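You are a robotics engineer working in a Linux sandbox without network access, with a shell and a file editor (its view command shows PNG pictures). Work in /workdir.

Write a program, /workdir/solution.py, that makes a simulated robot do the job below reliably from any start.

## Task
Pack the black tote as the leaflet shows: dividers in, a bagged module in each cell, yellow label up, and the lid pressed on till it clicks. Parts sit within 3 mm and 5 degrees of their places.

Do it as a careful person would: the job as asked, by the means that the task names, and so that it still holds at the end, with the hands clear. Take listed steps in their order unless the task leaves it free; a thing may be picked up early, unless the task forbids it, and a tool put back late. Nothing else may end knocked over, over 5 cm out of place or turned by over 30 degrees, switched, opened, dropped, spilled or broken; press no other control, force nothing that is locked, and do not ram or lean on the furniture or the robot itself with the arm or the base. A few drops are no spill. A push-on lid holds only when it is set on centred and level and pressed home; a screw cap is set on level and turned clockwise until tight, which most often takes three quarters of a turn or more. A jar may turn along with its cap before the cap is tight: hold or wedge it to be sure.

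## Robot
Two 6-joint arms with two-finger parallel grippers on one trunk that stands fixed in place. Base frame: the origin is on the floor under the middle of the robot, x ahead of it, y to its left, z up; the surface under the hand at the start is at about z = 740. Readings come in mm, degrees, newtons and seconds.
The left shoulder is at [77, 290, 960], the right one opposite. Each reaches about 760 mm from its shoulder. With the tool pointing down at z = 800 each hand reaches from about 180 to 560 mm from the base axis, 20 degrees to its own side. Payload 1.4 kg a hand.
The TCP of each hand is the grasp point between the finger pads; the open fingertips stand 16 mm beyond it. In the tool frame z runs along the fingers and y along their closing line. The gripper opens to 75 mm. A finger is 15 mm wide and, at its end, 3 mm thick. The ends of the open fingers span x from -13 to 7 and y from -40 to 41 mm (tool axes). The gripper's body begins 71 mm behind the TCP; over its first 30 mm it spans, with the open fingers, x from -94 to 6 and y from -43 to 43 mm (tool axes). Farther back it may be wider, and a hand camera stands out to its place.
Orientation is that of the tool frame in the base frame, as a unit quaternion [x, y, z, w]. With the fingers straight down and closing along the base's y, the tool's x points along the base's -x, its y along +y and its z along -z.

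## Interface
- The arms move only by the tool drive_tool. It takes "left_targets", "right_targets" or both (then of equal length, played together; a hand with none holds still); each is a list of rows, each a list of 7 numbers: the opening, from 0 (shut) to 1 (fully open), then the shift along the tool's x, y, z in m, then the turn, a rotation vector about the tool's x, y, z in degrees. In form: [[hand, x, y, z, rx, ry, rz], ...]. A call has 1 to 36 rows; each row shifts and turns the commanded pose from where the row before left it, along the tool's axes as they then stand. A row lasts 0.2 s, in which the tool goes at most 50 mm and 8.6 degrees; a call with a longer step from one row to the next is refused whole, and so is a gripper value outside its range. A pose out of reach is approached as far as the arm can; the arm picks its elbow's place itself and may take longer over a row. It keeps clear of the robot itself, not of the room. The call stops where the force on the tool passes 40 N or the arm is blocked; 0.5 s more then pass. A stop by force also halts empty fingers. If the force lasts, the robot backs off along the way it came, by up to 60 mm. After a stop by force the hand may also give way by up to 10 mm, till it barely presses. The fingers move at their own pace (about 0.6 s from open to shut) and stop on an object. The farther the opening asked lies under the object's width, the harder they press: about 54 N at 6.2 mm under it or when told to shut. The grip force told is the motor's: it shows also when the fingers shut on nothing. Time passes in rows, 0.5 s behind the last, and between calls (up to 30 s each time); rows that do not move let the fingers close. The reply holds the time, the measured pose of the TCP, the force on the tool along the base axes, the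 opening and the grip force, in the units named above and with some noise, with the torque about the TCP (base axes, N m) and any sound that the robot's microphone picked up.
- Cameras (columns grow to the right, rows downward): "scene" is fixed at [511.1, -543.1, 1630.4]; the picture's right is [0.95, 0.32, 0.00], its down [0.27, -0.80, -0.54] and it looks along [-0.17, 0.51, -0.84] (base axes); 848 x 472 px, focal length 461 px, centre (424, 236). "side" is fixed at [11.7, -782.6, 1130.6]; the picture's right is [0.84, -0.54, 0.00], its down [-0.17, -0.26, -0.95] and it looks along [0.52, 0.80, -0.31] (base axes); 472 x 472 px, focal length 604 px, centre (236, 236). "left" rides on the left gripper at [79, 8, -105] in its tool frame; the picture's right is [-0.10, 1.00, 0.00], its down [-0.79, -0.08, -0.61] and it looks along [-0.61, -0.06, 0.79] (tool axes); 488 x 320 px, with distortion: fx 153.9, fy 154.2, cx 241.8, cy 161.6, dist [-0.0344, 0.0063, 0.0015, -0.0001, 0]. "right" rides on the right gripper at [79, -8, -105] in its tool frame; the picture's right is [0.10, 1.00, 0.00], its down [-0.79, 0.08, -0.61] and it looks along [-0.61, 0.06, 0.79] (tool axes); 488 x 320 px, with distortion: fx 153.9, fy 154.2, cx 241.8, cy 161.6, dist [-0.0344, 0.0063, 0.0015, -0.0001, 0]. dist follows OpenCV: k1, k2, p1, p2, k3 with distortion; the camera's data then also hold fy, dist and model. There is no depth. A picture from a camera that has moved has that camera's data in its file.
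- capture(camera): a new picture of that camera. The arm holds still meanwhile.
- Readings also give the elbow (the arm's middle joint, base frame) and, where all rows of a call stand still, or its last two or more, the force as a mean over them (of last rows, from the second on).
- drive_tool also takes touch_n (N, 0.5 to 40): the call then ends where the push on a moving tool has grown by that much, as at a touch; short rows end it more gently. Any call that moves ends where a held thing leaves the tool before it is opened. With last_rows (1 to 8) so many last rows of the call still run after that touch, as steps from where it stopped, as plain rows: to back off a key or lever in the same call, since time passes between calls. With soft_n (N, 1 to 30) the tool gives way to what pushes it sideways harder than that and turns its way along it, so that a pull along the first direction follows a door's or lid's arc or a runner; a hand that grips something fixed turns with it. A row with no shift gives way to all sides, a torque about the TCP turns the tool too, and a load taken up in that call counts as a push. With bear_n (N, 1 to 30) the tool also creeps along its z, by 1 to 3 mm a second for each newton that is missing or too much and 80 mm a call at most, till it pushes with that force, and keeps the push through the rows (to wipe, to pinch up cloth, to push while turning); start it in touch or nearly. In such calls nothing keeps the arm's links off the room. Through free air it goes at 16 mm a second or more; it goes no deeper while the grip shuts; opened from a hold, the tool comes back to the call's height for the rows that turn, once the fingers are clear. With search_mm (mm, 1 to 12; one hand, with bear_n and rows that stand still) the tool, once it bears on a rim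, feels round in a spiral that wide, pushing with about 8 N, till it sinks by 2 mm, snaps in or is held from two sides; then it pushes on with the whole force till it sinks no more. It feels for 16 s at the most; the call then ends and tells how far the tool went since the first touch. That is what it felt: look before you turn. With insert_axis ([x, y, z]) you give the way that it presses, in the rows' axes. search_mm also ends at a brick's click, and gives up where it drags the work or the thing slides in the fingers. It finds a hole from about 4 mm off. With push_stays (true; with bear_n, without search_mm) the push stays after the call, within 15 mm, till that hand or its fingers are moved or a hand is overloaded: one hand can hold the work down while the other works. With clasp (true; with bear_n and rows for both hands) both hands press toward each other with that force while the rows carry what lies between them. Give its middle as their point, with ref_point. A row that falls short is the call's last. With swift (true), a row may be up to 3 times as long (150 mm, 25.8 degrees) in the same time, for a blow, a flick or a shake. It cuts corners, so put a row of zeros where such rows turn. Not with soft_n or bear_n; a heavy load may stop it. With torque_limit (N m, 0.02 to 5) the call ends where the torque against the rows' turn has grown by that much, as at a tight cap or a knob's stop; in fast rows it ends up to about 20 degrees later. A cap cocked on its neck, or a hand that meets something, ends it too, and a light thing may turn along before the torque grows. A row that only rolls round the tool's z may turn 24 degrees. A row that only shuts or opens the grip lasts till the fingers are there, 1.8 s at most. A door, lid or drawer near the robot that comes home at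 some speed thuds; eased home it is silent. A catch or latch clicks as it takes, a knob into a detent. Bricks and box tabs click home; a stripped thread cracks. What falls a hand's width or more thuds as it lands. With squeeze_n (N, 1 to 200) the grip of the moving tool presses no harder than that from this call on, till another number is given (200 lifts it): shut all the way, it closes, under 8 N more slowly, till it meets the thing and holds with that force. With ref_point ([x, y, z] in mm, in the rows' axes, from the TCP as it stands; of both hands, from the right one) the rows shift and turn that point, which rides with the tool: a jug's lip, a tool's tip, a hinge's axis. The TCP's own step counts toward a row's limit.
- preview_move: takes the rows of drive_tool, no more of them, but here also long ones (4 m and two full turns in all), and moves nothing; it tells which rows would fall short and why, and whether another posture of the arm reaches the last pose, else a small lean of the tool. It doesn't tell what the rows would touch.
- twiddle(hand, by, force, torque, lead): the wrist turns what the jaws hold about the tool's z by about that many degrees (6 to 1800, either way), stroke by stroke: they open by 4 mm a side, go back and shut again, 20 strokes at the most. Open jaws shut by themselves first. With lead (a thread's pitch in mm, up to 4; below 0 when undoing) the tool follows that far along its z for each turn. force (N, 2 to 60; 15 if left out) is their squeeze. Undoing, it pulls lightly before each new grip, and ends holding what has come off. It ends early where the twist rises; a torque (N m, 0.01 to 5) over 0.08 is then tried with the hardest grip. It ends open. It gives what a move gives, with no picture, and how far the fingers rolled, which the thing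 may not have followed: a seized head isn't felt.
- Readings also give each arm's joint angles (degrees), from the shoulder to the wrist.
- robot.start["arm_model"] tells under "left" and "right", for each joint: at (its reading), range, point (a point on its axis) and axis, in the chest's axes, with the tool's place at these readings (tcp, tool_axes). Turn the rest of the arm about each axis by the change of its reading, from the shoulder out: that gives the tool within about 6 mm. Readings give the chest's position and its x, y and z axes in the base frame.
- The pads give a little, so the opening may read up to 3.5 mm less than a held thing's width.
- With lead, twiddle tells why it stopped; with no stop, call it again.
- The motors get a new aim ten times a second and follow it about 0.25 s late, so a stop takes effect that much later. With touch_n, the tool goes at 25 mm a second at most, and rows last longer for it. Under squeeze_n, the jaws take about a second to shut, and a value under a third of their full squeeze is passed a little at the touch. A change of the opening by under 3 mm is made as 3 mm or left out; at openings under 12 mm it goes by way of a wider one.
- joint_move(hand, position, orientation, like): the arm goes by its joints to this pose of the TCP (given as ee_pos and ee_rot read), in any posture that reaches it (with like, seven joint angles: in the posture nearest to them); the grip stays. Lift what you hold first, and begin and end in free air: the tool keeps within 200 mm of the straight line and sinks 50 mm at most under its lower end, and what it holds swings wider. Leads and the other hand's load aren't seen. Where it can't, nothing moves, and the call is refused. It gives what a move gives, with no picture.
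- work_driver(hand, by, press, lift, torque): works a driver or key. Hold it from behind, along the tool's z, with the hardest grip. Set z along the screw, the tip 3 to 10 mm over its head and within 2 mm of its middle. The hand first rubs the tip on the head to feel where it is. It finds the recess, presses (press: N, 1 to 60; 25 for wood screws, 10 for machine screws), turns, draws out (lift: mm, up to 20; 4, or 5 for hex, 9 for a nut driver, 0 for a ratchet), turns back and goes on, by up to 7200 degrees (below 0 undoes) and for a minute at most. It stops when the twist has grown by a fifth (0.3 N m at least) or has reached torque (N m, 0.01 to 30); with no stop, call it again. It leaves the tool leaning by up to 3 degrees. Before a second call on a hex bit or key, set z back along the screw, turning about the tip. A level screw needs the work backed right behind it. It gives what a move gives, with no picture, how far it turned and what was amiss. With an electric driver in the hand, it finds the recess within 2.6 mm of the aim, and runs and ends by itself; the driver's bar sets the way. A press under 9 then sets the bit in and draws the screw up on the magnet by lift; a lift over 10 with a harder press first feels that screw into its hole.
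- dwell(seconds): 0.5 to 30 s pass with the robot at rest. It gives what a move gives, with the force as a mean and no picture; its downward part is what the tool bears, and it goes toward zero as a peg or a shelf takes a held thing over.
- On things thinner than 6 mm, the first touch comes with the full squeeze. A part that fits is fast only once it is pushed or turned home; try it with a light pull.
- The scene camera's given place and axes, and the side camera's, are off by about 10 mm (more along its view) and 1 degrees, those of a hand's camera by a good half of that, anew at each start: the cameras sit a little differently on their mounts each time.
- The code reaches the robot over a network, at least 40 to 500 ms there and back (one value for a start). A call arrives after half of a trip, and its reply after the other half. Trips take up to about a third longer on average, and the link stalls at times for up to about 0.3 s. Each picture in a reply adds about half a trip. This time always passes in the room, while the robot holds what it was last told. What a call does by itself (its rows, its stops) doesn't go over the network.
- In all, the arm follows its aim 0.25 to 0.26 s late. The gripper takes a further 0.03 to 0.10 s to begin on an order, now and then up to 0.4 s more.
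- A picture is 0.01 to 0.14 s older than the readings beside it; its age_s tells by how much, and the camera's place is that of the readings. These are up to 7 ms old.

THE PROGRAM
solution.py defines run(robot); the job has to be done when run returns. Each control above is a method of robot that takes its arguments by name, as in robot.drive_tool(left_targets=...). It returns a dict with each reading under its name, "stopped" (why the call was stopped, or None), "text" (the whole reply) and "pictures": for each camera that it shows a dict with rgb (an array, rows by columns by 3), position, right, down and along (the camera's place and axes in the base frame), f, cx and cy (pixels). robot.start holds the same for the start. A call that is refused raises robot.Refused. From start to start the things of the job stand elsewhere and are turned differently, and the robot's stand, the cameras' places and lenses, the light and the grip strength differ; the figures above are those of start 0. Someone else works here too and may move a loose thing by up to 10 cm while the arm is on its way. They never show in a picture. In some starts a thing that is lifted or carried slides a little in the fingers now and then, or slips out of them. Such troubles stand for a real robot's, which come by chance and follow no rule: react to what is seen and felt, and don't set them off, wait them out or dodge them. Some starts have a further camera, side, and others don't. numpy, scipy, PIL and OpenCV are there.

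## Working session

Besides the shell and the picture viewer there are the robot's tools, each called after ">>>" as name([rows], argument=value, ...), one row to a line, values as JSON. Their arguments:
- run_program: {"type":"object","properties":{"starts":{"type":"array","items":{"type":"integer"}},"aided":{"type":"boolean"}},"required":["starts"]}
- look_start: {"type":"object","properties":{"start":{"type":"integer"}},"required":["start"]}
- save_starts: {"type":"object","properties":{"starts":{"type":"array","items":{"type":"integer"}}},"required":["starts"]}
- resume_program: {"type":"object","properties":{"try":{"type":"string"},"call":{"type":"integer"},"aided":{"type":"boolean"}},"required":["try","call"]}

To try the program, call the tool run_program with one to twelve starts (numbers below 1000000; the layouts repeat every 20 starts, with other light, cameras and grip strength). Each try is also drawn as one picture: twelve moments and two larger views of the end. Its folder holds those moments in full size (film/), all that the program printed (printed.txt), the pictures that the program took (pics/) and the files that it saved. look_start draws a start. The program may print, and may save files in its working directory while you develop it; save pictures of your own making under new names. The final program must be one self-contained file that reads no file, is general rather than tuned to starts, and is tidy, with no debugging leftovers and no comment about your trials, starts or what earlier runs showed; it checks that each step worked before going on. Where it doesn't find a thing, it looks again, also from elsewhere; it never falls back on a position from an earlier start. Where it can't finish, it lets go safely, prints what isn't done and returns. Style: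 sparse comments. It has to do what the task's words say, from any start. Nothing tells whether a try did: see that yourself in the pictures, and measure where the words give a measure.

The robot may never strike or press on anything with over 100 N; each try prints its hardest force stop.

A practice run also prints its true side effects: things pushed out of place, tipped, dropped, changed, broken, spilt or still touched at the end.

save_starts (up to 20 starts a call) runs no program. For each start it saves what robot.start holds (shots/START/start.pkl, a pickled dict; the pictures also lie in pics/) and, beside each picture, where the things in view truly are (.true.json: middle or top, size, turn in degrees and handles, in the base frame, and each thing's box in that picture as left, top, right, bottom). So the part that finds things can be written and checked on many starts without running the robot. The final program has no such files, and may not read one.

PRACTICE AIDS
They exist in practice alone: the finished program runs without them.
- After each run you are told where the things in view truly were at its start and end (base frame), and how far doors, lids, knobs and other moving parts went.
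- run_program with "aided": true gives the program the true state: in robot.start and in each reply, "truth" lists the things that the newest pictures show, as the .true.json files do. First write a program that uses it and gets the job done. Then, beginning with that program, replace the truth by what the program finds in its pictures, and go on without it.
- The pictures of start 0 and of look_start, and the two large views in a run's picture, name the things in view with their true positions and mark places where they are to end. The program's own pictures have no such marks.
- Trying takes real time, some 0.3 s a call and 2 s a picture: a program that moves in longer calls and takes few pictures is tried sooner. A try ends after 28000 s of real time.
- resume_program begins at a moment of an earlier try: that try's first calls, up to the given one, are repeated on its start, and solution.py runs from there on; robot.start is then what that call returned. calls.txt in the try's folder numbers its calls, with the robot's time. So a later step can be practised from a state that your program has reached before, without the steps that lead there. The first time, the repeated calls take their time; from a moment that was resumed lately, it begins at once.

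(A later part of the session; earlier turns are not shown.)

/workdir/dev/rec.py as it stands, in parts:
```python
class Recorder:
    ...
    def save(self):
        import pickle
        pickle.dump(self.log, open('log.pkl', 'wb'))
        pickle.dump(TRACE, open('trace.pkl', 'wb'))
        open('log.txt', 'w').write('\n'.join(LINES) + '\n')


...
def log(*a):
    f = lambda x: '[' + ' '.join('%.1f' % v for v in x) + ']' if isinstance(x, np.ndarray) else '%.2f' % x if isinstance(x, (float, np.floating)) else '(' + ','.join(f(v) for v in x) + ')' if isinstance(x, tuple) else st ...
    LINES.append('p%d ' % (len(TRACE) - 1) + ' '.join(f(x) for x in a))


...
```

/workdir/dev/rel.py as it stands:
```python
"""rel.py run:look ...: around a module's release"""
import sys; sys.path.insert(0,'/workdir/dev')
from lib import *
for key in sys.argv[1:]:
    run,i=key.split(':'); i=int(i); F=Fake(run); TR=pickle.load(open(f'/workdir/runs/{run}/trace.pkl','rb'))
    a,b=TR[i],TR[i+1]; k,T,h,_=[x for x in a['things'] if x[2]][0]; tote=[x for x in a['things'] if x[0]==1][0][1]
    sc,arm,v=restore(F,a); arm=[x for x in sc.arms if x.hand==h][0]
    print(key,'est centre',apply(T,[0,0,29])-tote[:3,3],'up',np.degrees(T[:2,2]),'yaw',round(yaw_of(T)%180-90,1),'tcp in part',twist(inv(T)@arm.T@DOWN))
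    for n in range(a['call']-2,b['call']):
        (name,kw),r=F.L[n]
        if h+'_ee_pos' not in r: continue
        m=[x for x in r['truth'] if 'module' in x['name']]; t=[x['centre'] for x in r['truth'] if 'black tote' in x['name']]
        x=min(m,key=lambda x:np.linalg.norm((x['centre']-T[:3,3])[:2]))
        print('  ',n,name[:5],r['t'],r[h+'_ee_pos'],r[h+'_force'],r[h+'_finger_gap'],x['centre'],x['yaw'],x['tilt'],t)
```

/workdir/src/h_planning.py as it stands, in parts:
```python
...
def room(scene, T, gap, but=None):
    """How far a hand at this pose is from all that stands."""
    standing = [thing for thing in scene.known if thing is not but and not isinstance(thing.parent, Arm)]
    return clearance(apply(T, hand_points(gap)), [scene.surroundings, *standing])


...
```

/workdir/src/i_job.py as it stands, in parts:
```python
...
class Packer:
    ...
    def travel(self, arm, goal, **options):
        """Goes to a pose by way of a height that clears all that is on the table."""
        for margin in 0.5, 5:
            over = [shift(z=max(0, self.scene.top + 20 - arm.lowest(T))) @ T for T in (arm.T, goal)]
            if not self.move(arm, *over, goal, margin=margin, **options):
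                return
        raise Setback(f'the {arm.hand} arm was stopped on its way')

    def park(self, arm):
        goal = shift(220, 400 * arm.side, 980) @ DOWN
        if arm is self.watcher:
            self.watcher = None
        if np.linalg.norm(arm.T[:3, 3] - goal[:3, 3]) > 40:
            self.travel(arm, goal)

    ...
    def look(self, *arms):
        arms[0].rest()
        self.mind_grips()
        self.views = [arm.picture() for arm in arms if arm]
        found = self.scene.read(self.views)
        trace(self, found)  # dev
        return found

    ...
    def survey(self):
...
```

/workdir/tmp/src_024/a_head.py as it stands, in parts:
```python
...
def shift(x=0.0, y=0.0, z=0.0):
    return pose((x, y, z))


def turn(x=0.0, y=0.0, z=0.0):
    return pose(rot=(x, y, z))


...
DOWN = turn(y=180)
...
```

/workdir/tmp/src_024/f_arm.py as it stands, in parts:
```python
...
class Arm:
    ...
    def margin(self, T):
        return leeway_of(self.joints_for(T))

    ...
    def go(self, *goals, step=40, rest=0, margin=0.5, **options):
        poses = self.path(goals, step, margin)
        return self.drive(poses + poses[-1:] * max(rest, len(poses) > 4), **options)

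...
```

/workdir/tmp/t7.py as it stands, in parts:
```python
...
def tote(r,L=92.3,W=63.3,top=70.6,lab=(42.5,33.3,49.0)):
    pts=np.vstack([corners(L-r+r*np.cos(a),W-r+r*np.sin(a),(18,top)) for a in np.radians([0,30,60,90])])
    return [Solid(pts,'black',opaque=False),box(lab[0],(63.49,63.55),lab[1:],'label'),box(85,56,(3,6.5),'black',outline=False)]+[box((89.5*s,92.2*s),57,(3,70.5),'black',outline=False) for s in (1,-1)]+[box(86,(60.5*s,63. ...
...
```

View /workdir/tmp/a.png

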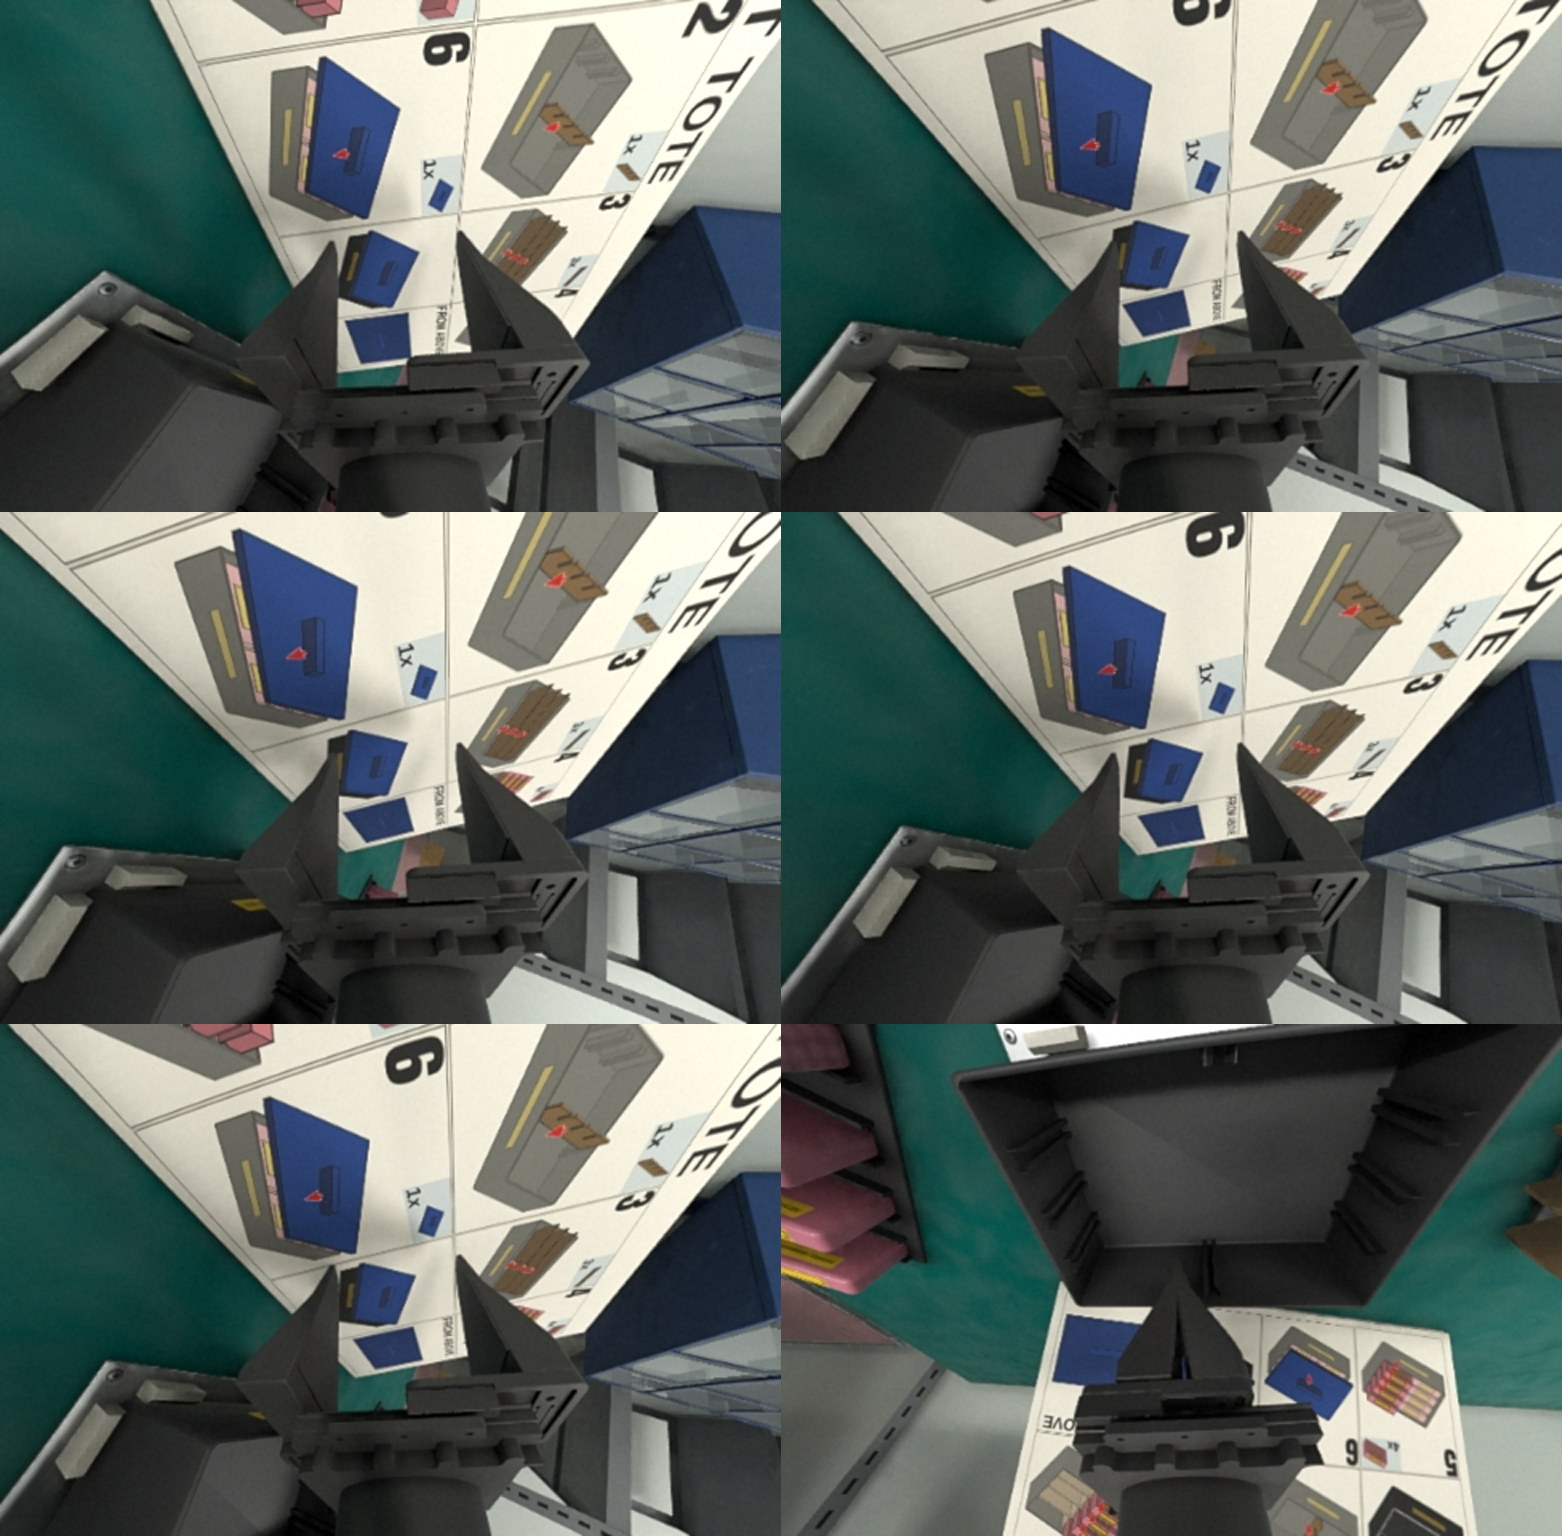

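```bash
cd /workdir && cat build.sh final.sh dev/rec.py | head -90; cat > dev/m_explore.py <<'E'


def run(robot):
    robot = Recorder(robot)
    try:
        job = Packer(robot); job.survey(); sc = job.scene
        L, R = job.arms
        job.park(R)
        c = sc.tote.T[:3, 3]
        L.opening = 0.3
        job.travel(L, shift(c[0] - 60, c[1] + 150, 950) @ DOWN)
        for y, z, yaw, back in ((140, 880, 15, 70), (150, 840, 20, 45), (150, 825, 25, 38), (130, 820, 30, 34), (160, 830, 25, 34), (120, 830, 30, 32), (140, 835, 35, 30), (135, 815, 35, 30)):
            x = c[0] + 250 - 96.5 * (1 - (z - 740) / 265) - back
            T = shift(x, c[1] + y, z) @ turn(z=-yaw) @ turn(y=-62) @ turn(z=-90) @ DOWN
            log('leaflet', L.margin(T), room(sc, T, 25), L.go(T, step=25)); job.look(L)
    except Exception:
        import traceback
        print(traceback.format_exc()[-600:]); log(traceback.format_exc())
    robot.save()
E
./build.sh dev/m_explore.py
```

```text
#!/bin/bash
cd /workdir; cat src/*.py > solution.py
if [ -n "$1" ]; then cat dev/rec.py "$@" >> solution.py; fi
python3 -c "import solution"
#!/bin/bash
cd /workdir; cat src/*.py | grep -v '# dev$' | python3 -c "
import re,sys
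sys.stdout.write(re.sub(r'\n{4,}', '\n\n\n', sys.stdin.read()))" > solution.py
python3 -c "import solution"; python3 -m pyflakes solution.py 2>/dev/null; wc -l solution.py


class Recorder:
    def __init__(self, robot):
        self.robot, self.start, self.Refused = robot, robot.start, robot.Refused
        self.log, self.base = [('start', robot.start)], 0

    def __getattr__(self, name):
        def call(**kw):
            reply = getattr(self.robot, name)(**kw)
            self.log.append(((name, kw), reply))
            if name != 'capture':
                extra = [l for l in reply['text'].split('\n') if not l.startswith(('t:', 'left_', 'right_', 'chest', 'stops so far')) and 'joints allow' not in l]
                if extra: log('   TEXT', len(self.log) - 1, ' | '.join(extra)[:300])
            return reply
        return call

    def save(self):
        import pickle
        pickle.dump(self.log, open('log.pkl', 'wb'))
        pickle.dump(TRACE, open('trace.pkl', 'wb'))
        open('log.txt', 'w').write('\n'.join(LINES) + '\n')


LINES, TRACE = [], []


def log(*a):
    f = lambda x: '[' + ' '.join('%.1f' % v for v in x) + ']' if isinstance(x, np.ndarray) else '%.2f' % x if isinstance(x, (float, np.floating)) else '(' + ','.join(f(v) for v in x) + ')' if isinstance(x, tuple) else str(x)
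    LINES.append('p%d ' % (len(TRACE) - 1) + ' '.join(f(x) for x in a))


def trace(job, found, again=False):
    sc = job.scene
    if again: del TRACE[-len(job.views):]
    for k, view in enumerate(job.views):
        arm = view.camera.parent
        TRACE.append(dict(call=len(job.robot.log) - len(job.views) + k, hand=arm.hand,
                          arms={a.hand: (a.camera.place, a.offsets.place, a.sag.place, a.shoulder.place, a.slack.copy()) for a in sc.arms},
                          things=[(sc.all.index(t), t.T, getattr(t.parent, 'hand', None), tuple(map(int, found[t]))) for t in sc.known]))


SNAPS = {}


def registry(sc):
    return sc.all + [x for a in sc.arms for x in (a, a.shoulder, a.offsets, a.sag, a.camera)] + [None]


def snapshot(job):
    import pickle
    sc = job.scene; R = registry(sc)
    reply = job.robot.dwell(seconds=0.5)
    for a in sc.arms: a.note(reply)
    n = job.robot.base + len(job.robot.log) - 1
    SNAPS[n] = dict(things={i: (x.place, R.index(x.parent) if hasattr(x, 'parent') else None, getattr(x, 'leeway', None)) for i, x in enumerate(R) if hasattr(x, 'place')},
                    members=[R.index(m) for m in sc.belief.members], cov=sc.belief.cov.copy(), watcher=R.index(job.watcher), t=reply['t'],
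                    arms=[(a.opening, R.index(a.held), a.slack.copy(), a.aimed, a.width) for a in sc.arms], seen={i: x.last_seen for i, x in enumerate(R) if hasattr(x, 'last_seen')})
    log('SNAP', n, reply['t'])
    pickle.dump(SNAPS, open('snaps.pkl', 'wb'))


def resumed(robot, run):
    """A Packer in the state that an earlier try had at this moment."""
    import pickle
    now = robot.start
    n, S = min(pickle.load(open(f'/workdir/runs/{run}/snaps.pkl', 'rb')).items(), key=lambda kv: abs(kv[1]['t'] - now['t']))
    robot.start = pickle.load(open(f'/workdir/runs/{run}/log.pkl', 'rb'))[0][1]
    robot.log = [('start', robot.start), (('dwell', {}), now)]; robot.base = n - 1
    job = Packer(robot); sc = job.scene; R = registry(sc)
    for a in sc.arms: a.note(now)
    for i, (place, parent, leeway) in S['things'].items():
        R[i].place = place
        if parent is not None: R[i].parent, R[i].leeway = R[parent], leeway
    sc.belief.members, sc.belief.cov, job.watcher = [R[i] for i in S['members']], S['cov'], R[S['watcher']]
    for a, (o, h, s, aimed, *w) in zip(sc.arms, S['arms']): a.opening, a.held, a.slack, a.solved, a.aimed, a.width = o, R[h], s, None, aimed, (w or [0])[0]
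    for i, x in S.get('seen', {}).items(): R[i].last_seen = x
    return job
```

>>> run_program(starts=[7], aided=true)

```text
start 7: the program ran to its end; ended at 100 s after 55 calls; force stops 0; side effects: none; picture: runs/031_start7/film.png
truly, at the start (base frame, mm): short divider middle [350.0, 227.0, 772.0], turned -67.0 degrees; long divider middle [386.0, 242.0, 772.0], turned -67.0 degrees; long divider middle [419.0, 257.0, 772.0], turned -67.0 degrees; long divider middle [452.0, 271.0, 772.0], turned -67.0 degrees; bagged module middle [329.0, -246.0, 774.0], turned -125.0 degrees; bagged module middle [373.0, -278.0, 774.0], turned -125.0 degrees; bagged module middle [417.0, -309.0, 774.0], turned -125.0 degrees; bagged module middle [461.0, -340.0, 774.0], turned -125.0 degrees; bagged module middle [269.0, -331.0, 774.0], turned -125.0 degrees; bagged module middle [313.0, -362.0, 774.0], turned -125.0 degrees; bagged module middle [357.0, -394.0, 774.0], turned -125.0 degrees; bagged module middle [401.0, -425.0, 774.0], turned -125.0 degrees; blue lid middle [253.0, -31.0, 758.0], turned -89.0 degrees; black tote middle [430.0, -20.0, 777.0], turned -90.0 degrees; bag holder middle [365.0, -336.0, 747.0], turned -125.0 degrees; divider holder middle [402.0, 249.0, 751.0], turned -67.0 degrees
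truly, at the end (base frame, mm): short divider middle [350.0, 227.0, 772.0], turned -67.0 degrees; long divider middle [386.0, 242.0, 772.0], turned -67.0 degrees; long divider middle [419.0, 257.0, 772.0], turned -67.0 degrees; long divider middle [452.0, 271.0, 772.0], turned -67.0 degrees; bagged module middle [329.0, -246.0, 774.0], turned -125.0 degrees; bagged module middle [373.0, -278.0, 774.0], turned -125.0 degrees; bagged module middle [417.0, -309.0, 774.0], turned -125.0 degrees; bagged module middle [461.0, -340.0, 774.0], turned -125.0 degrees; bagged module middle [269.0, -331.0, 774.0], turned -125.0 degrees; bagged module middle [313.0, -362.0, 774.0], turned -125.0 degrees; bagged module middle [357.0, -394.0, 774.0], turned -125.0 degrees; bagged module middle [401.0, -425.0, 774.0], turned -125.0 degrees; blue lid middle [253.0, -31.0, 758.0], turned -89.0 degrees; tote leaflet middle [670.0, 17.0, 873.0], turned -102.0 degrees; black tote middle [430.0, -20.0, 777.0], turned -90.0 degrees; divider holder middle [402.0, 249.0, 751.0], turned -67.0 degrees
```

```bash
cd /workdir && grep leaflet runs/031*/log.txt; python3 - <<'E'
import cv2,numpy as np,glob
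fs=sorted(glob.glob('runs/031_start7/pics/*left.png'))[-8:]
print(fs)
ims=[cv2.resize(cv2.imread(f),None,fx=1.5,fy=1.5,interpolation=cv2.INTER_CUBIC) for f in fs]
cv2.imwrite('tmp/a.png',np.vstack([np.hstack(ims[i:i+2]) for i in (0,2,4,6)]))
E
```

```text
p3 leaflet 33.05 5.71 False
p4 leaflet 28.64 -16.76 False
p5 leaflet 25.57 -23.06 False
p6 leaflet 23.70 -26.47 False
p7 leaflet 24.99 -26.93 False
p8 leaflet 24.08 -28.64 False
p9 leaflet 19.44 -30.17 False
p10 leaflet 19.91 -30.07 False
['runs/031_start7/pics/044_left.png', 'runs/031_start7/pics/047_left.png', 'runs/031_start7/pics/051_left.png', 'runs/031_start7/pics/055_left.png', 'runs/031_start7/pics/058_left.png', 'runs/031_start7/pics/062_left.png', 'runs/031_start7/pics/065_left.png', 'runs/031_start7/pics/069_left.png']
```

View /workdir/tmp/a.png

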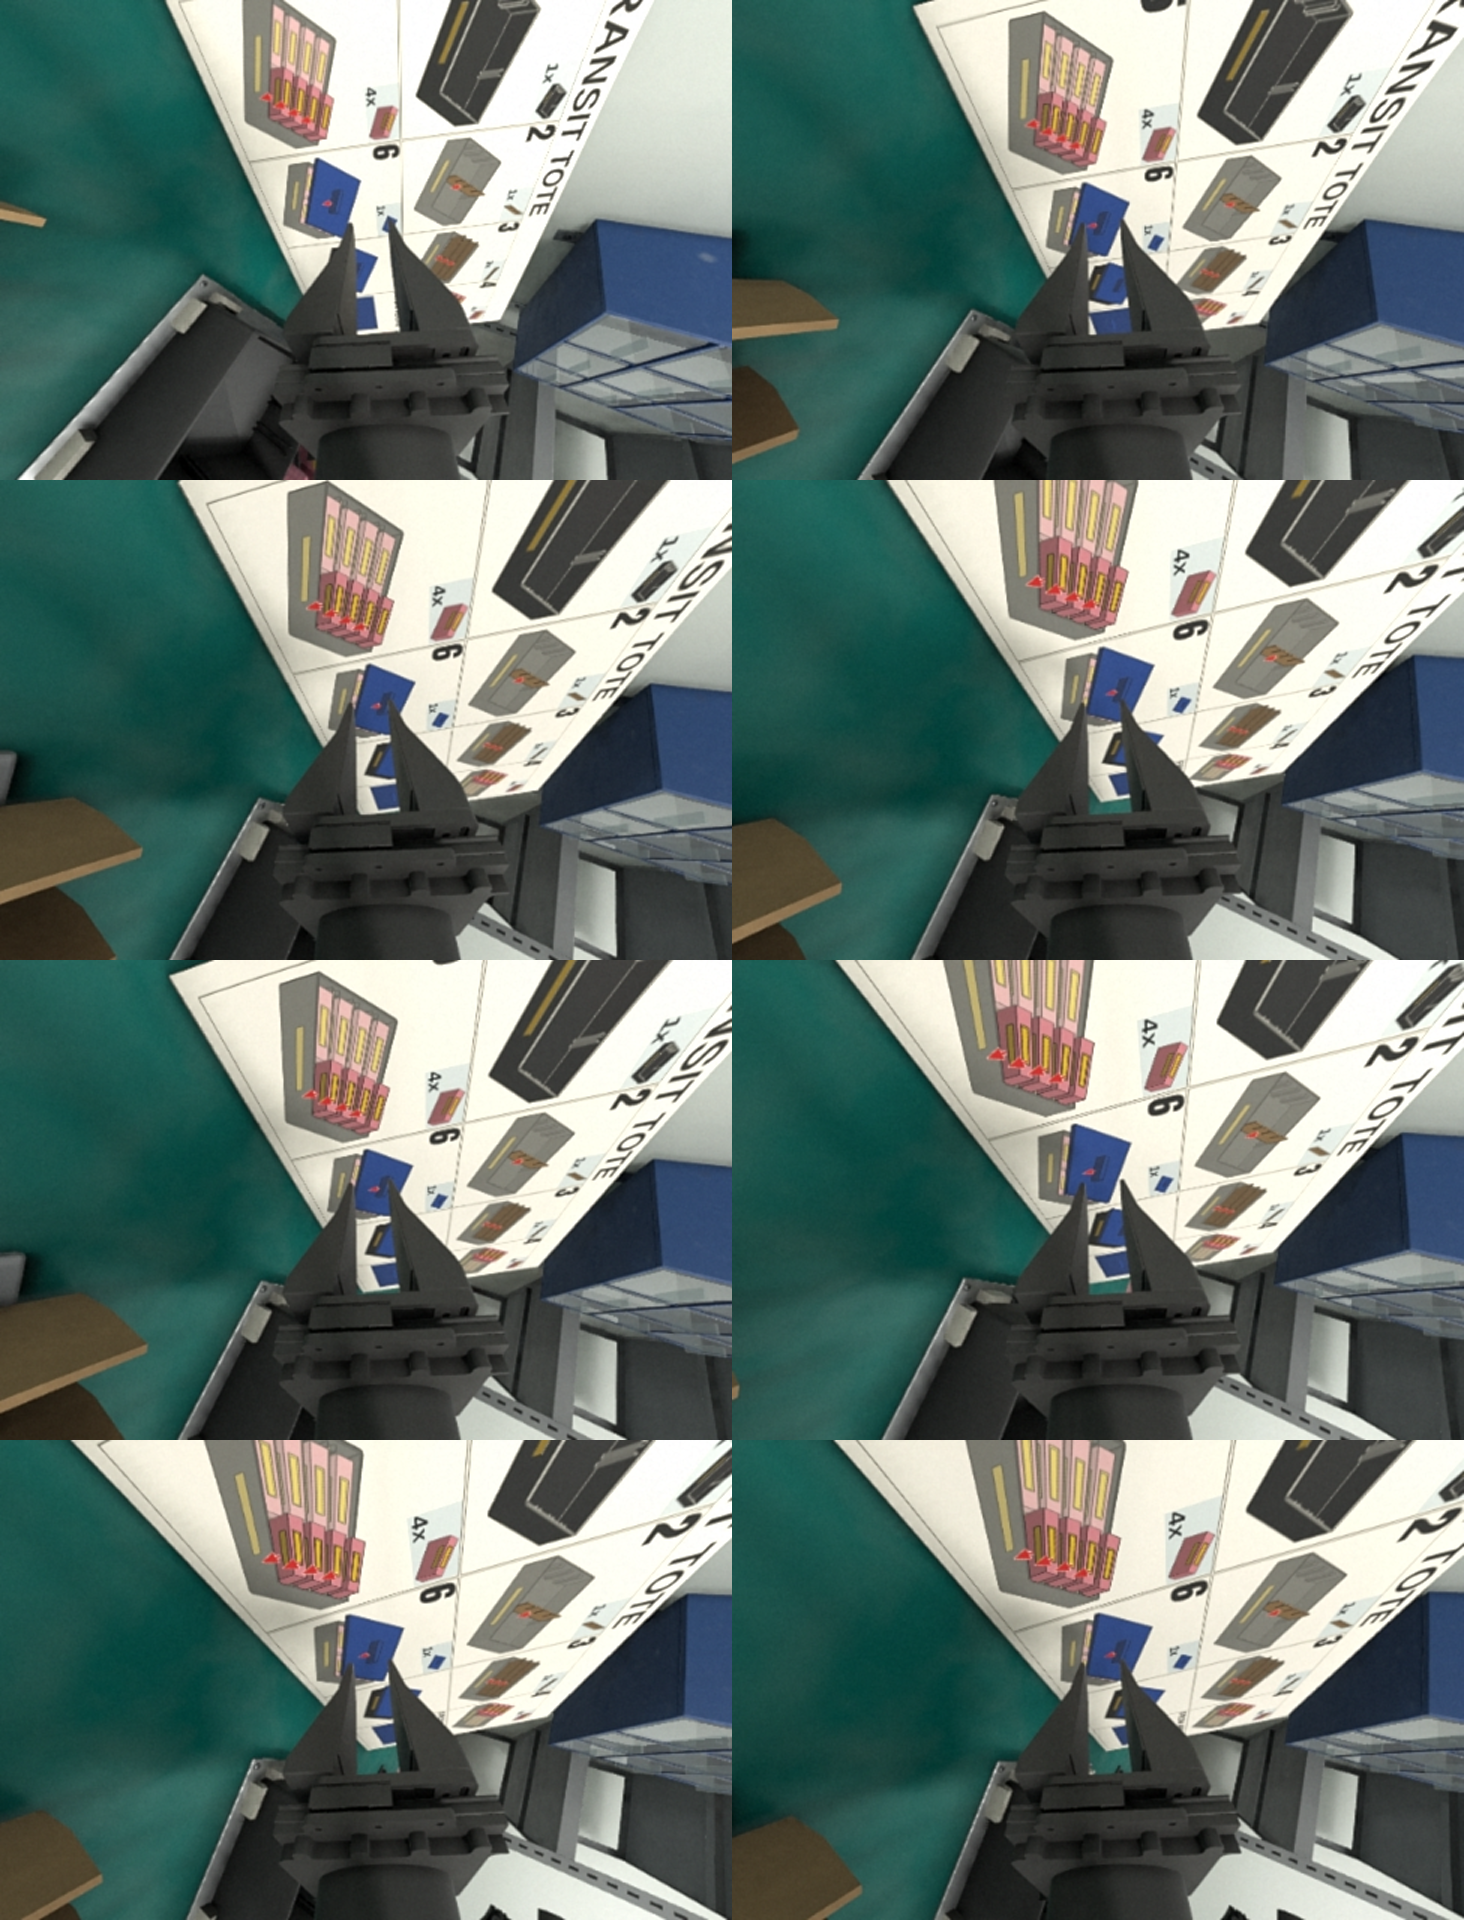

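```bash
cd /workdir && cat > tmp/t.py <<'E'
import cv2,numpy as np,glob,json
from scipy import ndimage as ni
out=[]
for f in sorted(glob.glob('runs/031_start7/pics/*left.png'))[-8:]:
    im=cv2.imread(f); j=json.load(open(f[:-3]+'json'))
    K=np.array([[j['f'],0,j['cx']],[0,j.get('fy',j['f']),j['cy']],[0,0,1]]); S=6
    K2=K.copy(); K2[:2]*=S
    m=cv2.initUndistortRectifyMap(K,np.array(j['dist']),None,K2,(488*S,320*S),cv2.CV_32F)
    u=cv2.remap(im,*m,cv2.INTER_CUBIC)[:130*S,140*S:280*S]
    out.append(u)
    cv2.imwrite('tmp/u%d.png'%len(out),u)
cv2.imwrite('tmp/a.png',np.vstack([np.hstack([out[1],out[2]]),np.hstack([out[4],out[6]])]))
E
python3 tmp/t.py
```

```text
(no output)
```

View /workdir/tmp/a.png

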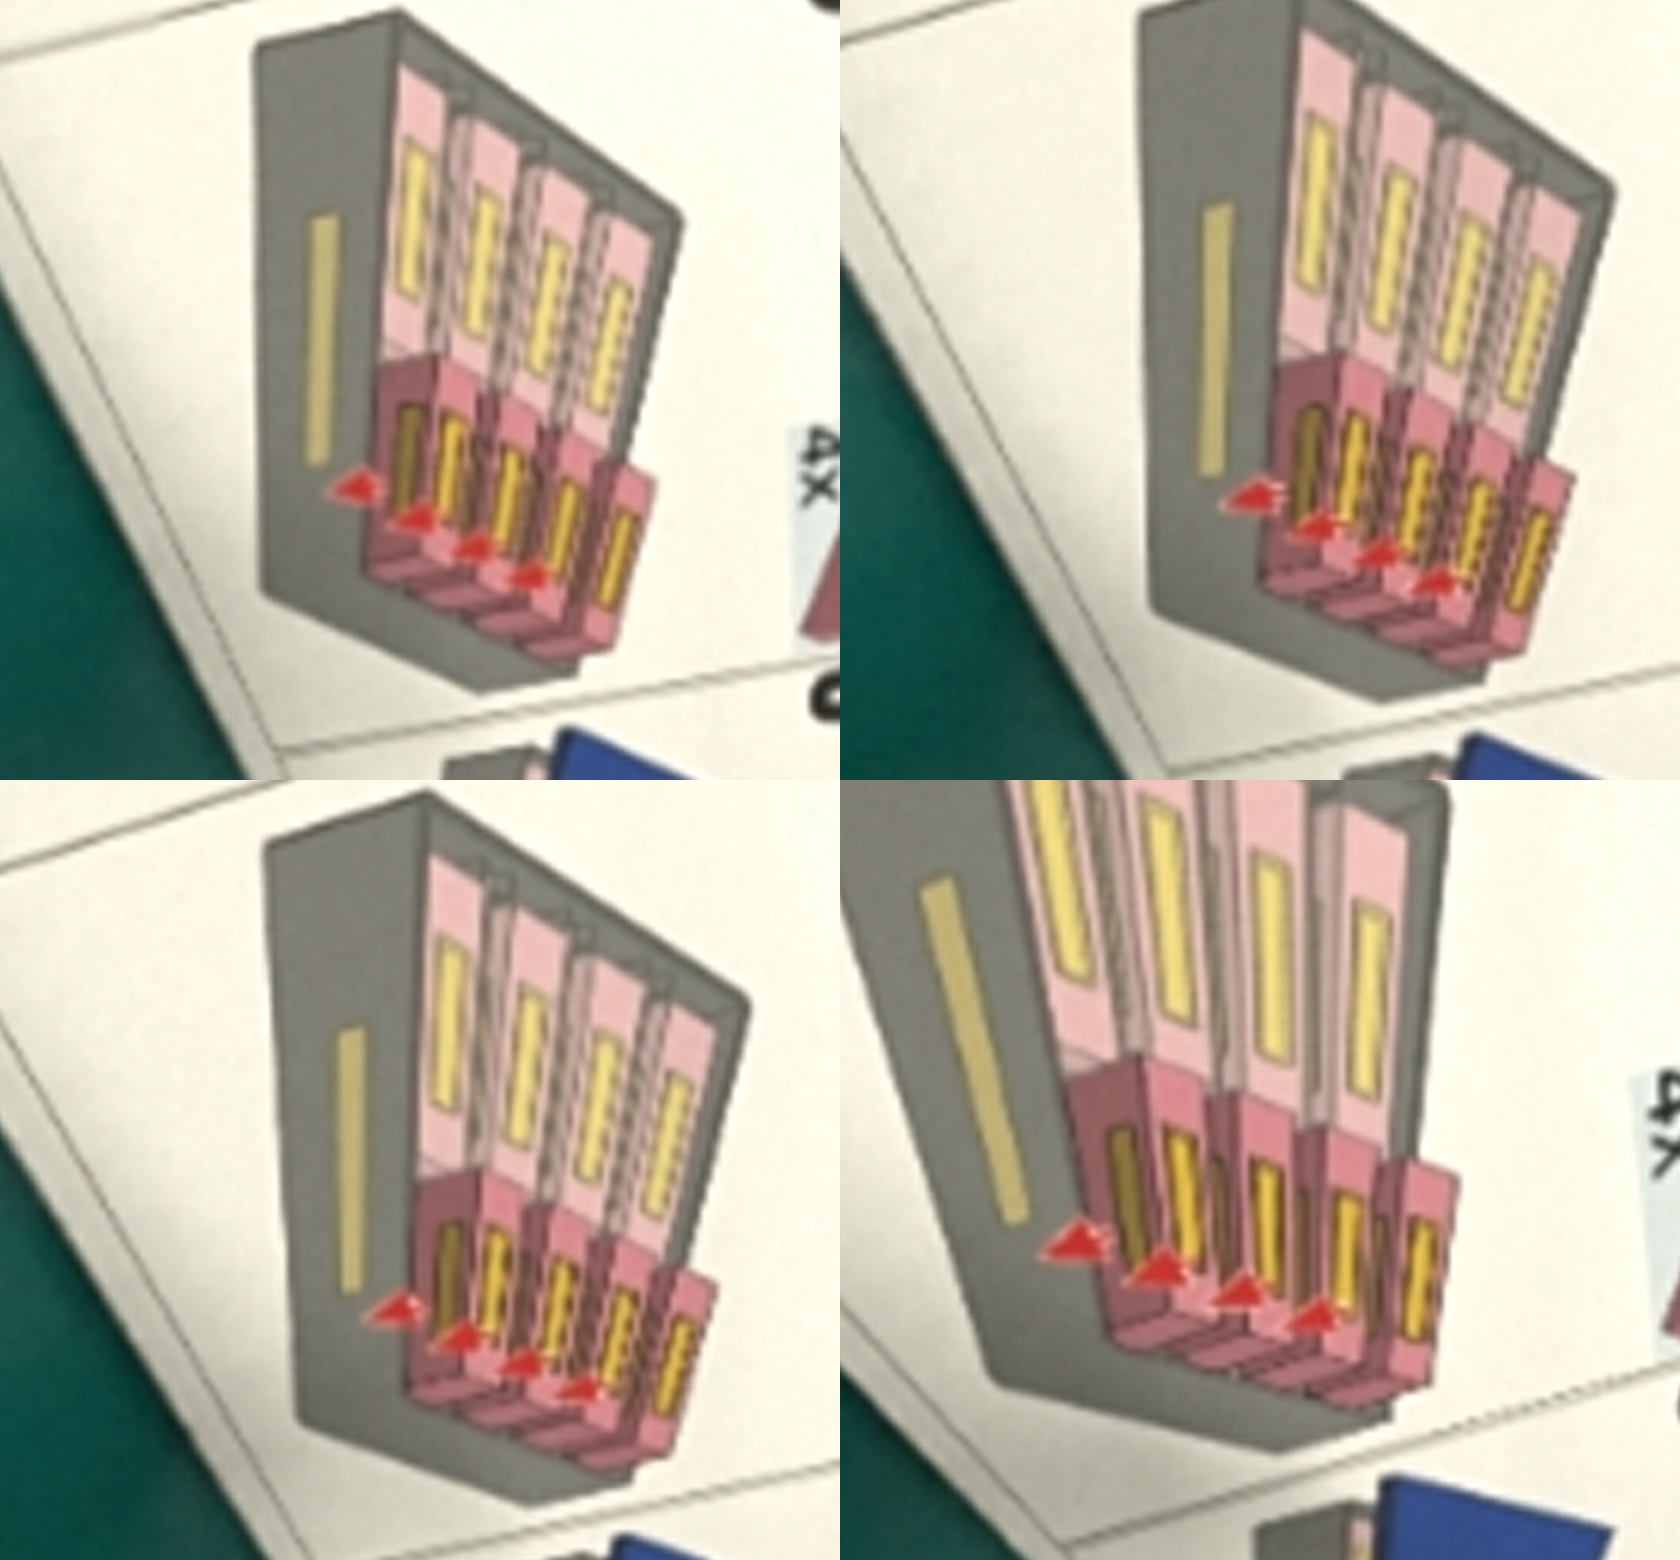

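```bash
cd /workdir && cat > tmp/t.py <<'E'
import cv2,numpy as np
from scipy import ndimage as ni
for k in range(1,9):
    u=cv2.imread('tmp/u%d.png'%k).astype(float); b,g,r=u[...,0],u[...,1],u[...,2]
    y=ni.gaussian_filter((g-b)/(g+b+r),2)
    for th in (0.07,0.1):
        m=(y>th); lab,n=ni.label(m); C=[]
        for i,s in enumerate(ni.find_objects(lab),1):
            a=lab==i
            if a.sum()<900 or s[0].start==0: continue
            col=u[a].mean(0); yy,xx=np.nonzero(a)
            if col[2]>205 and col[0]>105 and col[1]>190: C.append((xx.mean(),yy.mean(),a.sum()))
        C=np.array(sorted(C))
        if len(C)!=4: print(k,th,len(C)); continue
        p=C[:,:2]-C[:,:2].mean(0); w=np.linalg.svd(p)[2]
        # lateral coordinate: measure across the label's long direction too
        t=p@w[0]; res=p@w[1]
        cr=lambda t:(t[2]-t[0])*(t[3]-t[1])/((t[2]-t[1])*(t[3]-t[0]))
        from scipy.optimize import brentq
        o=[brentq(lambda a:cr([-a,-15.5,15.5,a])-cr(tt),30,70) for tt in (t,p[:,0])]
        print(k,th,np.diff(t).round(1),res.round(1),C[:,2].astype(int),round(cr(t),4),np.round(o,2))
E
python3 tmp/t.py
```

```text
1 0.07 [79.  74.5 70.6] [ 0.1 -0.1 -0.   0. ] [3488 3115 2944 2688] 1.3343 [46.57 46.52]
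1 0.1 [78.8 74.7 70.4] [ 0.2 -0.  -0.5  0.3] [2150 1847 1715 1513] 1.3315 [46.37 46.59]
2 0.07 0
2 0.1 [81.1 77.2 73.6] [ 0.3 -0.2 -0.4  0.3] [2864 2600 2351 2065] 1.3333 [46.5  46.43]
3 0.07 0
3 0.1 3
4 0.07 0
4 0.1 2
5 0.07 0
5 0.1 [88.7 82.7 78. ] [ 0.  -0.4  0.6 -0.3] [3590 3224 2820 2579] 1.3351 [46.62 46.27]
6 0.07 1
6 0.1 1
7 0.07 0
7 0.1 3
8 0.07 0
8 0.1 0
```

```bash
cd /workdir; python3 dev/rel.py 030_start74:70 030_start69:157 030_start69:59 024_start48:129 024_start9:233 | cut -c1-230
```

```text
030_start74:70 est centre [45.19 43.65 54.17] up [ 0.09 -0.24] yaw -0.0 tcp in part [-12.68   0.    63.34  -0.03 -49.75  -0.19]
   327 dwell 641.2 [576.0, -87.0, 824.3] [-1.2, -0.8, -0.5] 20.0 [575.0, -77.0, 794.0] 90.0 0 [[530.0, -121.0, 777.0]]
   330 drive 646.2 [576.2, -87.0, 824.5] [1.7, -0.1, 0.2] 23.9 [574.0, -76.0, 776.0] 90.0 0 [[531.0, -120.0, 777.0]]
   331 drive 647.6 [577.5, -85.5, 843.0] [-6.4, -1.9, -1.4] 23.9 [574.0, -76.0, 776.0] 90.0 0 [[531.0, -120.0, 777.0]]
   332 drive 648.8 [578.9, -86.7, 853.5] [-3.2, -0.2, -0.7] 45.0 [574.0, -76.0, 776.0] 90.0 0 [[531.0, -120.0, 777.0]]
   333 dwell 650.2 [579.0, -86.6, 853.7] [-0.4, -0.7, -0.8] 45.0 [574.0, -76.0, 776.0] 90.0 0 [[531.0, -120.0, 777.0]]
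030_start69:157 est centre [-44.97 -45.32  56.32] up [ 0.03 -0.07] yaw 1.0 tcp in part [  0.7    0.05  61.53   0.7    0.06 180.  ]
   665 dwell 1141.2 [484.5, -15.4, 825.7] [1.6, 0.2, 0.4] 19.9 [485.0, -15.0, 796.0] -90.0 1 [[531.0, 30.0, 777.0]]
   668 drive 1147.7 [486.1, -14.4, 826.7] [0.2, 0.0, -0.4] 24.1 [485.0, -15.0, 776.0] -90.0 0 [[529.0, 30.0, 777.0]]
   669 drive 1148.9 [484.8, -14.4, 846.6] [-0.6, -0.8, -0.8] 24.1 [485.0, -15.0, 776.0] -90.0 0 [[529.0, 30.0, 777.0]]
   670 drive 1150.4 [486.6, -13.0, 855.6] [-1.3, -0.2, 0.0] 45.1 [485.0, -15.0, 776.0] -90.0 0 [[529.0, 30.0, 777.0]]
   671 dwell 1151.7 [486.6, -13.0, 855.6] [0.6, -0.7, -0.7] 45.1 [485.0, -15.0, 776.0] -90.0 0 [[529.0, 30.0, 777.0]]
030_start69:59 est centre [44.74 44.13 56.73] up [0.07 0.1 ] yaw 1.0 tcp in part [-12.18   0.01  62.1   67.03  -0.03 166.98]
   267 dwell 471.3 [580.6, 53.3, 835.5] [1.7, -0.7, 1.0] 20.3 [576.0, 72.0, 796.0] -90.0 3 [[531.0, 29.0, 777.0]]
   270 drive 477.3 [583.4, 52.8, 839.3] [-1.7, 0.9, 0.1] 24.1 [574.0, 72.0, 776.0] -91.0 0 [[531.0, 29.0, 777.0]]
   271 drive 478.6 [589.8, 51.6, 862.9] [-2.4, -0.3, -0.6] 24.1 [574.0, 72.0, 776.0] -91.0 0 [[531.0, 29.0, 777.0]]
   272 drive 480.1 [587.7, 52.3, 865.8] [-0.9, -0.8, -1.0] 45.1 [574.0, 72.0, 776.0] -91.0 0 [[531.0, 29.0, 777.0]]
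   273 dwell 481.4 [587.7, 52.3, 865.7] [-0.6, -0.1, -0.5] 45.1 [574.0, 72.0, 776.0] -91.0 0 [[531.0, 29.0, 777.0]]
024_start48:129 est centre [ 45.92 -44.04  57.1 ] up [0.08 0.03] yaw -0.3 tcp in part [ 0.05  0.06 60.21 -0.06 40.24  0.01]
   594 dwell 950.7 [573.4, -5.9, 833.1] [1.2, 0.9, -0.6] 20.4 [575.0, -15.0, 797.0] -90.0 1 [[530.0, 30.0, 777.0]]
   597 drive 956.8 [571.4, -5.8, 832.6] [-2.9, -0.5, 0.0] 24.0 [574.0, -15.0, 776.0] -90.0 0 [[531.0, 30.0, 777.0]]
   598 drive 958.0 [571.4, -6.8, 851.9] [-4.9, -0.8, -0.9] 24.0 [574.0, -15.0, 776.0] -90.0 0 [[531.0, 30.0, 777.0]]
   599 drive 959.1 [570.9, -6.9, 855.0] [-2.1, -0.5, -1.1] 45.2 [574.0, -15.0, 776.0] -90.0 0 [[531.0, 30.0, 777.0]]
   600 dwell 960.3 [570.9, -6.8, 855.2] [-0.1, -0.2, -1.3] 45.2 [574.0, -15.0, 776.0] -90.0 0 [[531.0, 30.0, 777.0]]
024_start9:233 est centre [-44.34 -45.03  56.96] up [ 0.07 -0.07] yaw 1.3 tcp in part [   2.63   -0.12   62.92   -0.33    0.17 -179.97]
   1049 dwell 1465.5 [486.0, -14.3, 828.6] [-0.4, 0.9, 0.2] 20.1 [486.0, -15.0, 797.0] -90.0 1 [[531.0, 29.0, 777.0]]
   1052 drive 1472.1 [485.2, -14.4, 829.2] [1.3, 1.8, -0.4] 24.3 [488.0, -15.0, 776.0] -90.0 0 [[531.0, 29.0, 777.0]]
   1053 drive 1473.1 [482.2, -16.3, 846.0] [-0.4, -1.7, -2.0] 24.3 [488.0, -15.0, 776.0] -90.0 0 [[531.0, 29.0, 777.0]]
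   1054 drive 1474.5 [484.3, -14.6, 853.7] [-0.3, -0.3, -0.2] 45.3 [488.0, -15.0, 776.0] -90.0 0 [[531.0, 29.0, 777.0]]
   1055 dwell 1475.5 [484.3, -14.5, 853.8] [-0.8, -0.9, -0.5] 45.3 [488.0, -15.0, 776.0] -90.0 0 [[531.0, 29.0, 777.0]]
```

```bash
cd /workdir && awk '/^p5[0-9] |^p6[01] /' runs/030_start69/log.txt | cut -c1-170 | tail -75
```

```text
p51 held (96,145) (169,208) off [-2.4 4.9 76.5 -0.4 -0.5 -0.1]
p51   low [-2.1 0.3 75.2 -0.9 0.1 0.1] [-2.2 1.5 -0.5] 1.49
p51   low [-0.9 1.0 63.2 -0.1 -0.2 -0.2] [-7.8 1.4 -2.4] -2.72
p51   cen [0.9 -1.0 0.8 0.1 0.2 0.2]
p53 held (93,135) (175,205) off [-1.4 0.0 67.8 -0.6 -0.0 -0.1]
p53   cen [1.4 0.0 -0.0 0.1 0.0 0.1]
p53   low [-1.9 -1.6 60.8 -0.3 0.3 0.2] [-7.8 2.4 -0.8] 1.82
p53   low [0.4 1.7 45.6 0.8 -0.1 0.2] [7.9 -1.4 -0.3] -7.25
p53   low [0.4 -0.4 47.8 0.1 0.1 -0.3] [-7.6 2.7 -0.7] 0.62
p53   low [0.4 1.8 35.7 0.8 -0.1 -0.1] [8.2 -2.1 -0.4] -5.31
p55 held (57,80) (200,240) off [0.1 1.5 33.5 0.9 -0.2 -0.1]
p55   low [-0.0 1.4 30.2 0.4 -0.0 -0.1] [3.9 -0.9 0.6] -4.83
p55   low [0.1 1.3 25.8 0.5 -0.1 -0.2] [4.5 -0.8 0.4] -3.30
p55   low [0.2 1.8 21.1 0.6 0.0 -0.1] [2.3 0.0 0.5] -2.71
p55   cen [-0.2 -1.8 0.0 -0.6 -0.0 0.1]
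p55   cen [-0.6 -1.5 2.1 -0.3 -0.1 0.1]
p55   cen [0.0 -1.6 -0.1 -0.4 0.0 -0.2]
p55   cen [0.1 -2.0 0.0 -0.4 -0.1 -0.2]
p55   cen [0.1 -2.0 0.0 -0.4 -0.1 -0.2]
p57 held (44,57) (213,247) off [-0.5 0.8 21.2 0.2 0.1 -0.0]
p57   cen [0.5 -0.8 0.0 -0.2 -0.1 0.0]
p57   cen [0.5 -0.8 0.0 -0.2 -0.1 0.0]
p57   cen [0.3 -0.5 0.0 -0.0 -0.1 -0.0]
p59 held (46,58) (210,246) off [-0.5 0.6 20.7 0.1 0.1 0.0]
p59   cen [0.5 -0.6 0.0 -0.1 -0.1 -0.0]
p59 release 768.00 [-0.5 0.6 20.7 0.1 0.1 0.0] [1.7 -0.7 1.0] 3.16
p59 opened 24.10 [-1.2 -3.1 24.2 -0.7 0.3 -0.0]
p61 PLACED module (101,112) [-1.2 2.2 0.1 -0.1 -0.0 -0.3]
p61 SNAP 276 488.00
p61 plan module 6.50 (right,[-25.0 0.0 60.3],[-61.6 0.0 169.1])
```

```bash
cd /workdir && awk '/^p15[0-9] /' runs/030_start69/log.txt | cut -c1-150 | tail -42; cat dev/calls.py; python3 dev/calls.py 030_start69 right 157 22 | cut -c1-200
```

```text
p151 held (75,77) (180,193) off [0.9 -0.9 20.4 -0.0 -0.1 -0.1]
p151   cen [-0.9 0.9 0.6 0.0 0.1 0.1]
p151   cen [-0.9 0.9 0.6 0.0 0.1 0.1]
p151   cen [-0.1 1.1 0.7 0.0 0.1 0.2]
p151   cen [-0.4 0.8 1.7 0.1 -0.0 -0.2]
p151   cen [0.8 0.7 1.7 0.1 -0.3 0.1]
p151   cen [0.1 0.5 1.3 0.1 -0.2 0.0]
p153 held (75,76) (180,193) off [-0.0 -1.0 20.0 -0.0 0.1 0.0]
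p153   cen [0.0 1.0 1.1 0.0 -0.1 -0.0]
p153   cen [0.0 1.0 1.1 0.0 -0.1 -0.0]
p153   cen [0.2 1.2 0.0 0.2 -0.1 0.1]
p153   cen [-0.5 0.7 0.0 0.1 0.1 0.1]
p153   cen [-0.5 0.6 0.0 0.1 0.1 0.1]
p153   cen [0.6 -1.5 0.0 -0.4 -0.2 0.1]
p155 held (83,85) (168,178) off [-1.1 3.0 22.8 0.8 0.1 -0.1]
p155   cen [1.1 -3.0 0.0 -0.8 -0.1 0.1]
p155   cen [1.1 -3.0 0.0 -0.8 -0.1 0.1]
p155   cen [0.1 -1.5 -1.4 -0.4 0.0 -0.3]
p155   cen [-0.1 -1.3 -0.9 -0.4 0.0 -0.3]
p155   cen [0.7 0.4 0.0 0.0 -0.0 -0.1]
p155   cen [0.6 0.5 0.0 0.0 -0.1 -0.1]
p157 held (66,67) (178,189) off [-0.6 -0.1 20.3 0.0 -0.1 -0.2]
p157   cen [0.6 0.1 0.7 -0.0 0.1 0.2]
p157 release 769.00 [-0.6 -0.1 20.3 0.0 -0.1 -0.2] [1.6 0.2 0.4] 2.31
p157 opened 24.10 [0.4 -2.1 21.4 -0.3 -0.1 -0.2]
p159 PLACED module (79,79) [-1.0 -1.9 0.0 0.1 -0.0 0.1]
p159 SNAP 674 1157.70
p159 plan lid 0.96 (left,[0.0 0.0 34.3],[0.0 -28.0 0.0])
"""calls.py run hand from to: readings by call, between two looks"""
import sys; sys.path.insert(0,'/workdir/dev')
from lib import *
run=find_run(sys.argv[1]); F=Fake(run); TR=pickle.load(open(f'/workdir/runs/{run}/trace.pkl','rb')); h=sys.argv[2]
a=TR[int(sys.argv[3])]['call']
for n in range(a-1,a+int(sys.argv[4])):
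    (name,kw),r=F.L[n]
    if h+'_ee_pos' not in r: continue
    rows=np.array(kw.get(h+'_targets',np.zeros((0,7))))
    near=[(x['name'][:5],x['centre'],x.get('tilt')) for x in r.get('truth',[]) if np.linalg.norm(np.subtract(x['centre'],r[h+'_ee_pos']))<55 and 'holder' not in x['name']]
    print(n,name[:5],len(rows),(rows[:,1:4].sum(0)*1000).round(1),r[h+'_ee_pos'],r[h+'_force'],r[h+'_finger_gap'],np.round(r[h+'_joint angles'][3:5]),near)
668 drive 2 [0. 0. 0.] [486.1, -14.4, 826.7] [0.2, 0.0, -0.4] 24.1 [44. 76.] [('bagge', [485.0, -15.0, 776.0], 0)]
669 drive 2 [ -0.4   0.3 -22.6] [484.8, -14.4, 846.6] [-0.6, -0.8, -0.8] 24.1 [40. 81.] []
670 drive 1 [ 0.8 -0.1 -4.7] [486.6, -13.0, 855.6] [-1.3, -0.2, 0.0] 45.1 [38. 82.] []
671 dwell 0 [0. 0. 0.] [486.6, -13.0, 855.6] [0.6, -0.7, -0.7] 45.1 [38. 82.] []
674 dwell 0 [0. 0. 0.] [486.6, -12.9, 855.7] [-1.1, -0.8, 0.5] 45.1 [38. 82.] []
675 drive 16 [ -61.6 -421.5 -104.6] [214.2, -392.6, 974.0] [0.7, 0.7, 0.1] 45.1 [114.  78.] []
676 dwell 0 [0. 0. 0.] [214.2, -392.6, 974.0] [0.2, -0.7, 0.7] 45.1 [114.  78.] []
677 drive 0 [0. 0. 0.] [214.1, -392.6, 974.0] [0.8, -0.4, 0.9] 45.1 [114.  78.] []
678 drive 0 [0. 0. 0.] [214.1, -392.7, 974.0] [0.9, -0.6, 0.2] 45.1 [114.  78.] []
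679 dwell 0 [0. 0. 0.] [214.1, -392.7, 974.0] [0.2, -0.3, -0.2] 45.1 [114.  78.] []
681 drive 0 [0. 0. 0.] [214.0, -392.7, 974.0] [1.1, 0.9, -0.7] 45.1 [115.  78.] []
682 dwell 0 [0. 0. 0.] [214.0, -392.7, 974.0] [1.0, 0.3, -0.4] 45.1 [115.  78.] []
684 drive 0 [0. 0. 0.] [214.0, -392.7, 974.0] [0.6, -0.6, 0.5] 45.1 [115.  78.] []
685 drive 0 [0. 0. 0.] [214.0, -392.7, 974.0] [0.4, 0.1, -0.7] 45.1 [115.  78.] []
686 drive 0 [0. 0. 0.] [214.0, -392.7, 974.0] [0.9, 1.2, 0.0] 45.1 [115.  78.] []
687 drive 0 [0. 0. 0.] [213.9, -392.7, 974.0] [-0.5, -0.3, 0.4] 45.1 [115.  78.] []
688 drive 0 [0. 0. 0.] [213.9, -392.7, 974.0] [0.4, 0.6, -0.6] 45.1 [115.  78.] []
```

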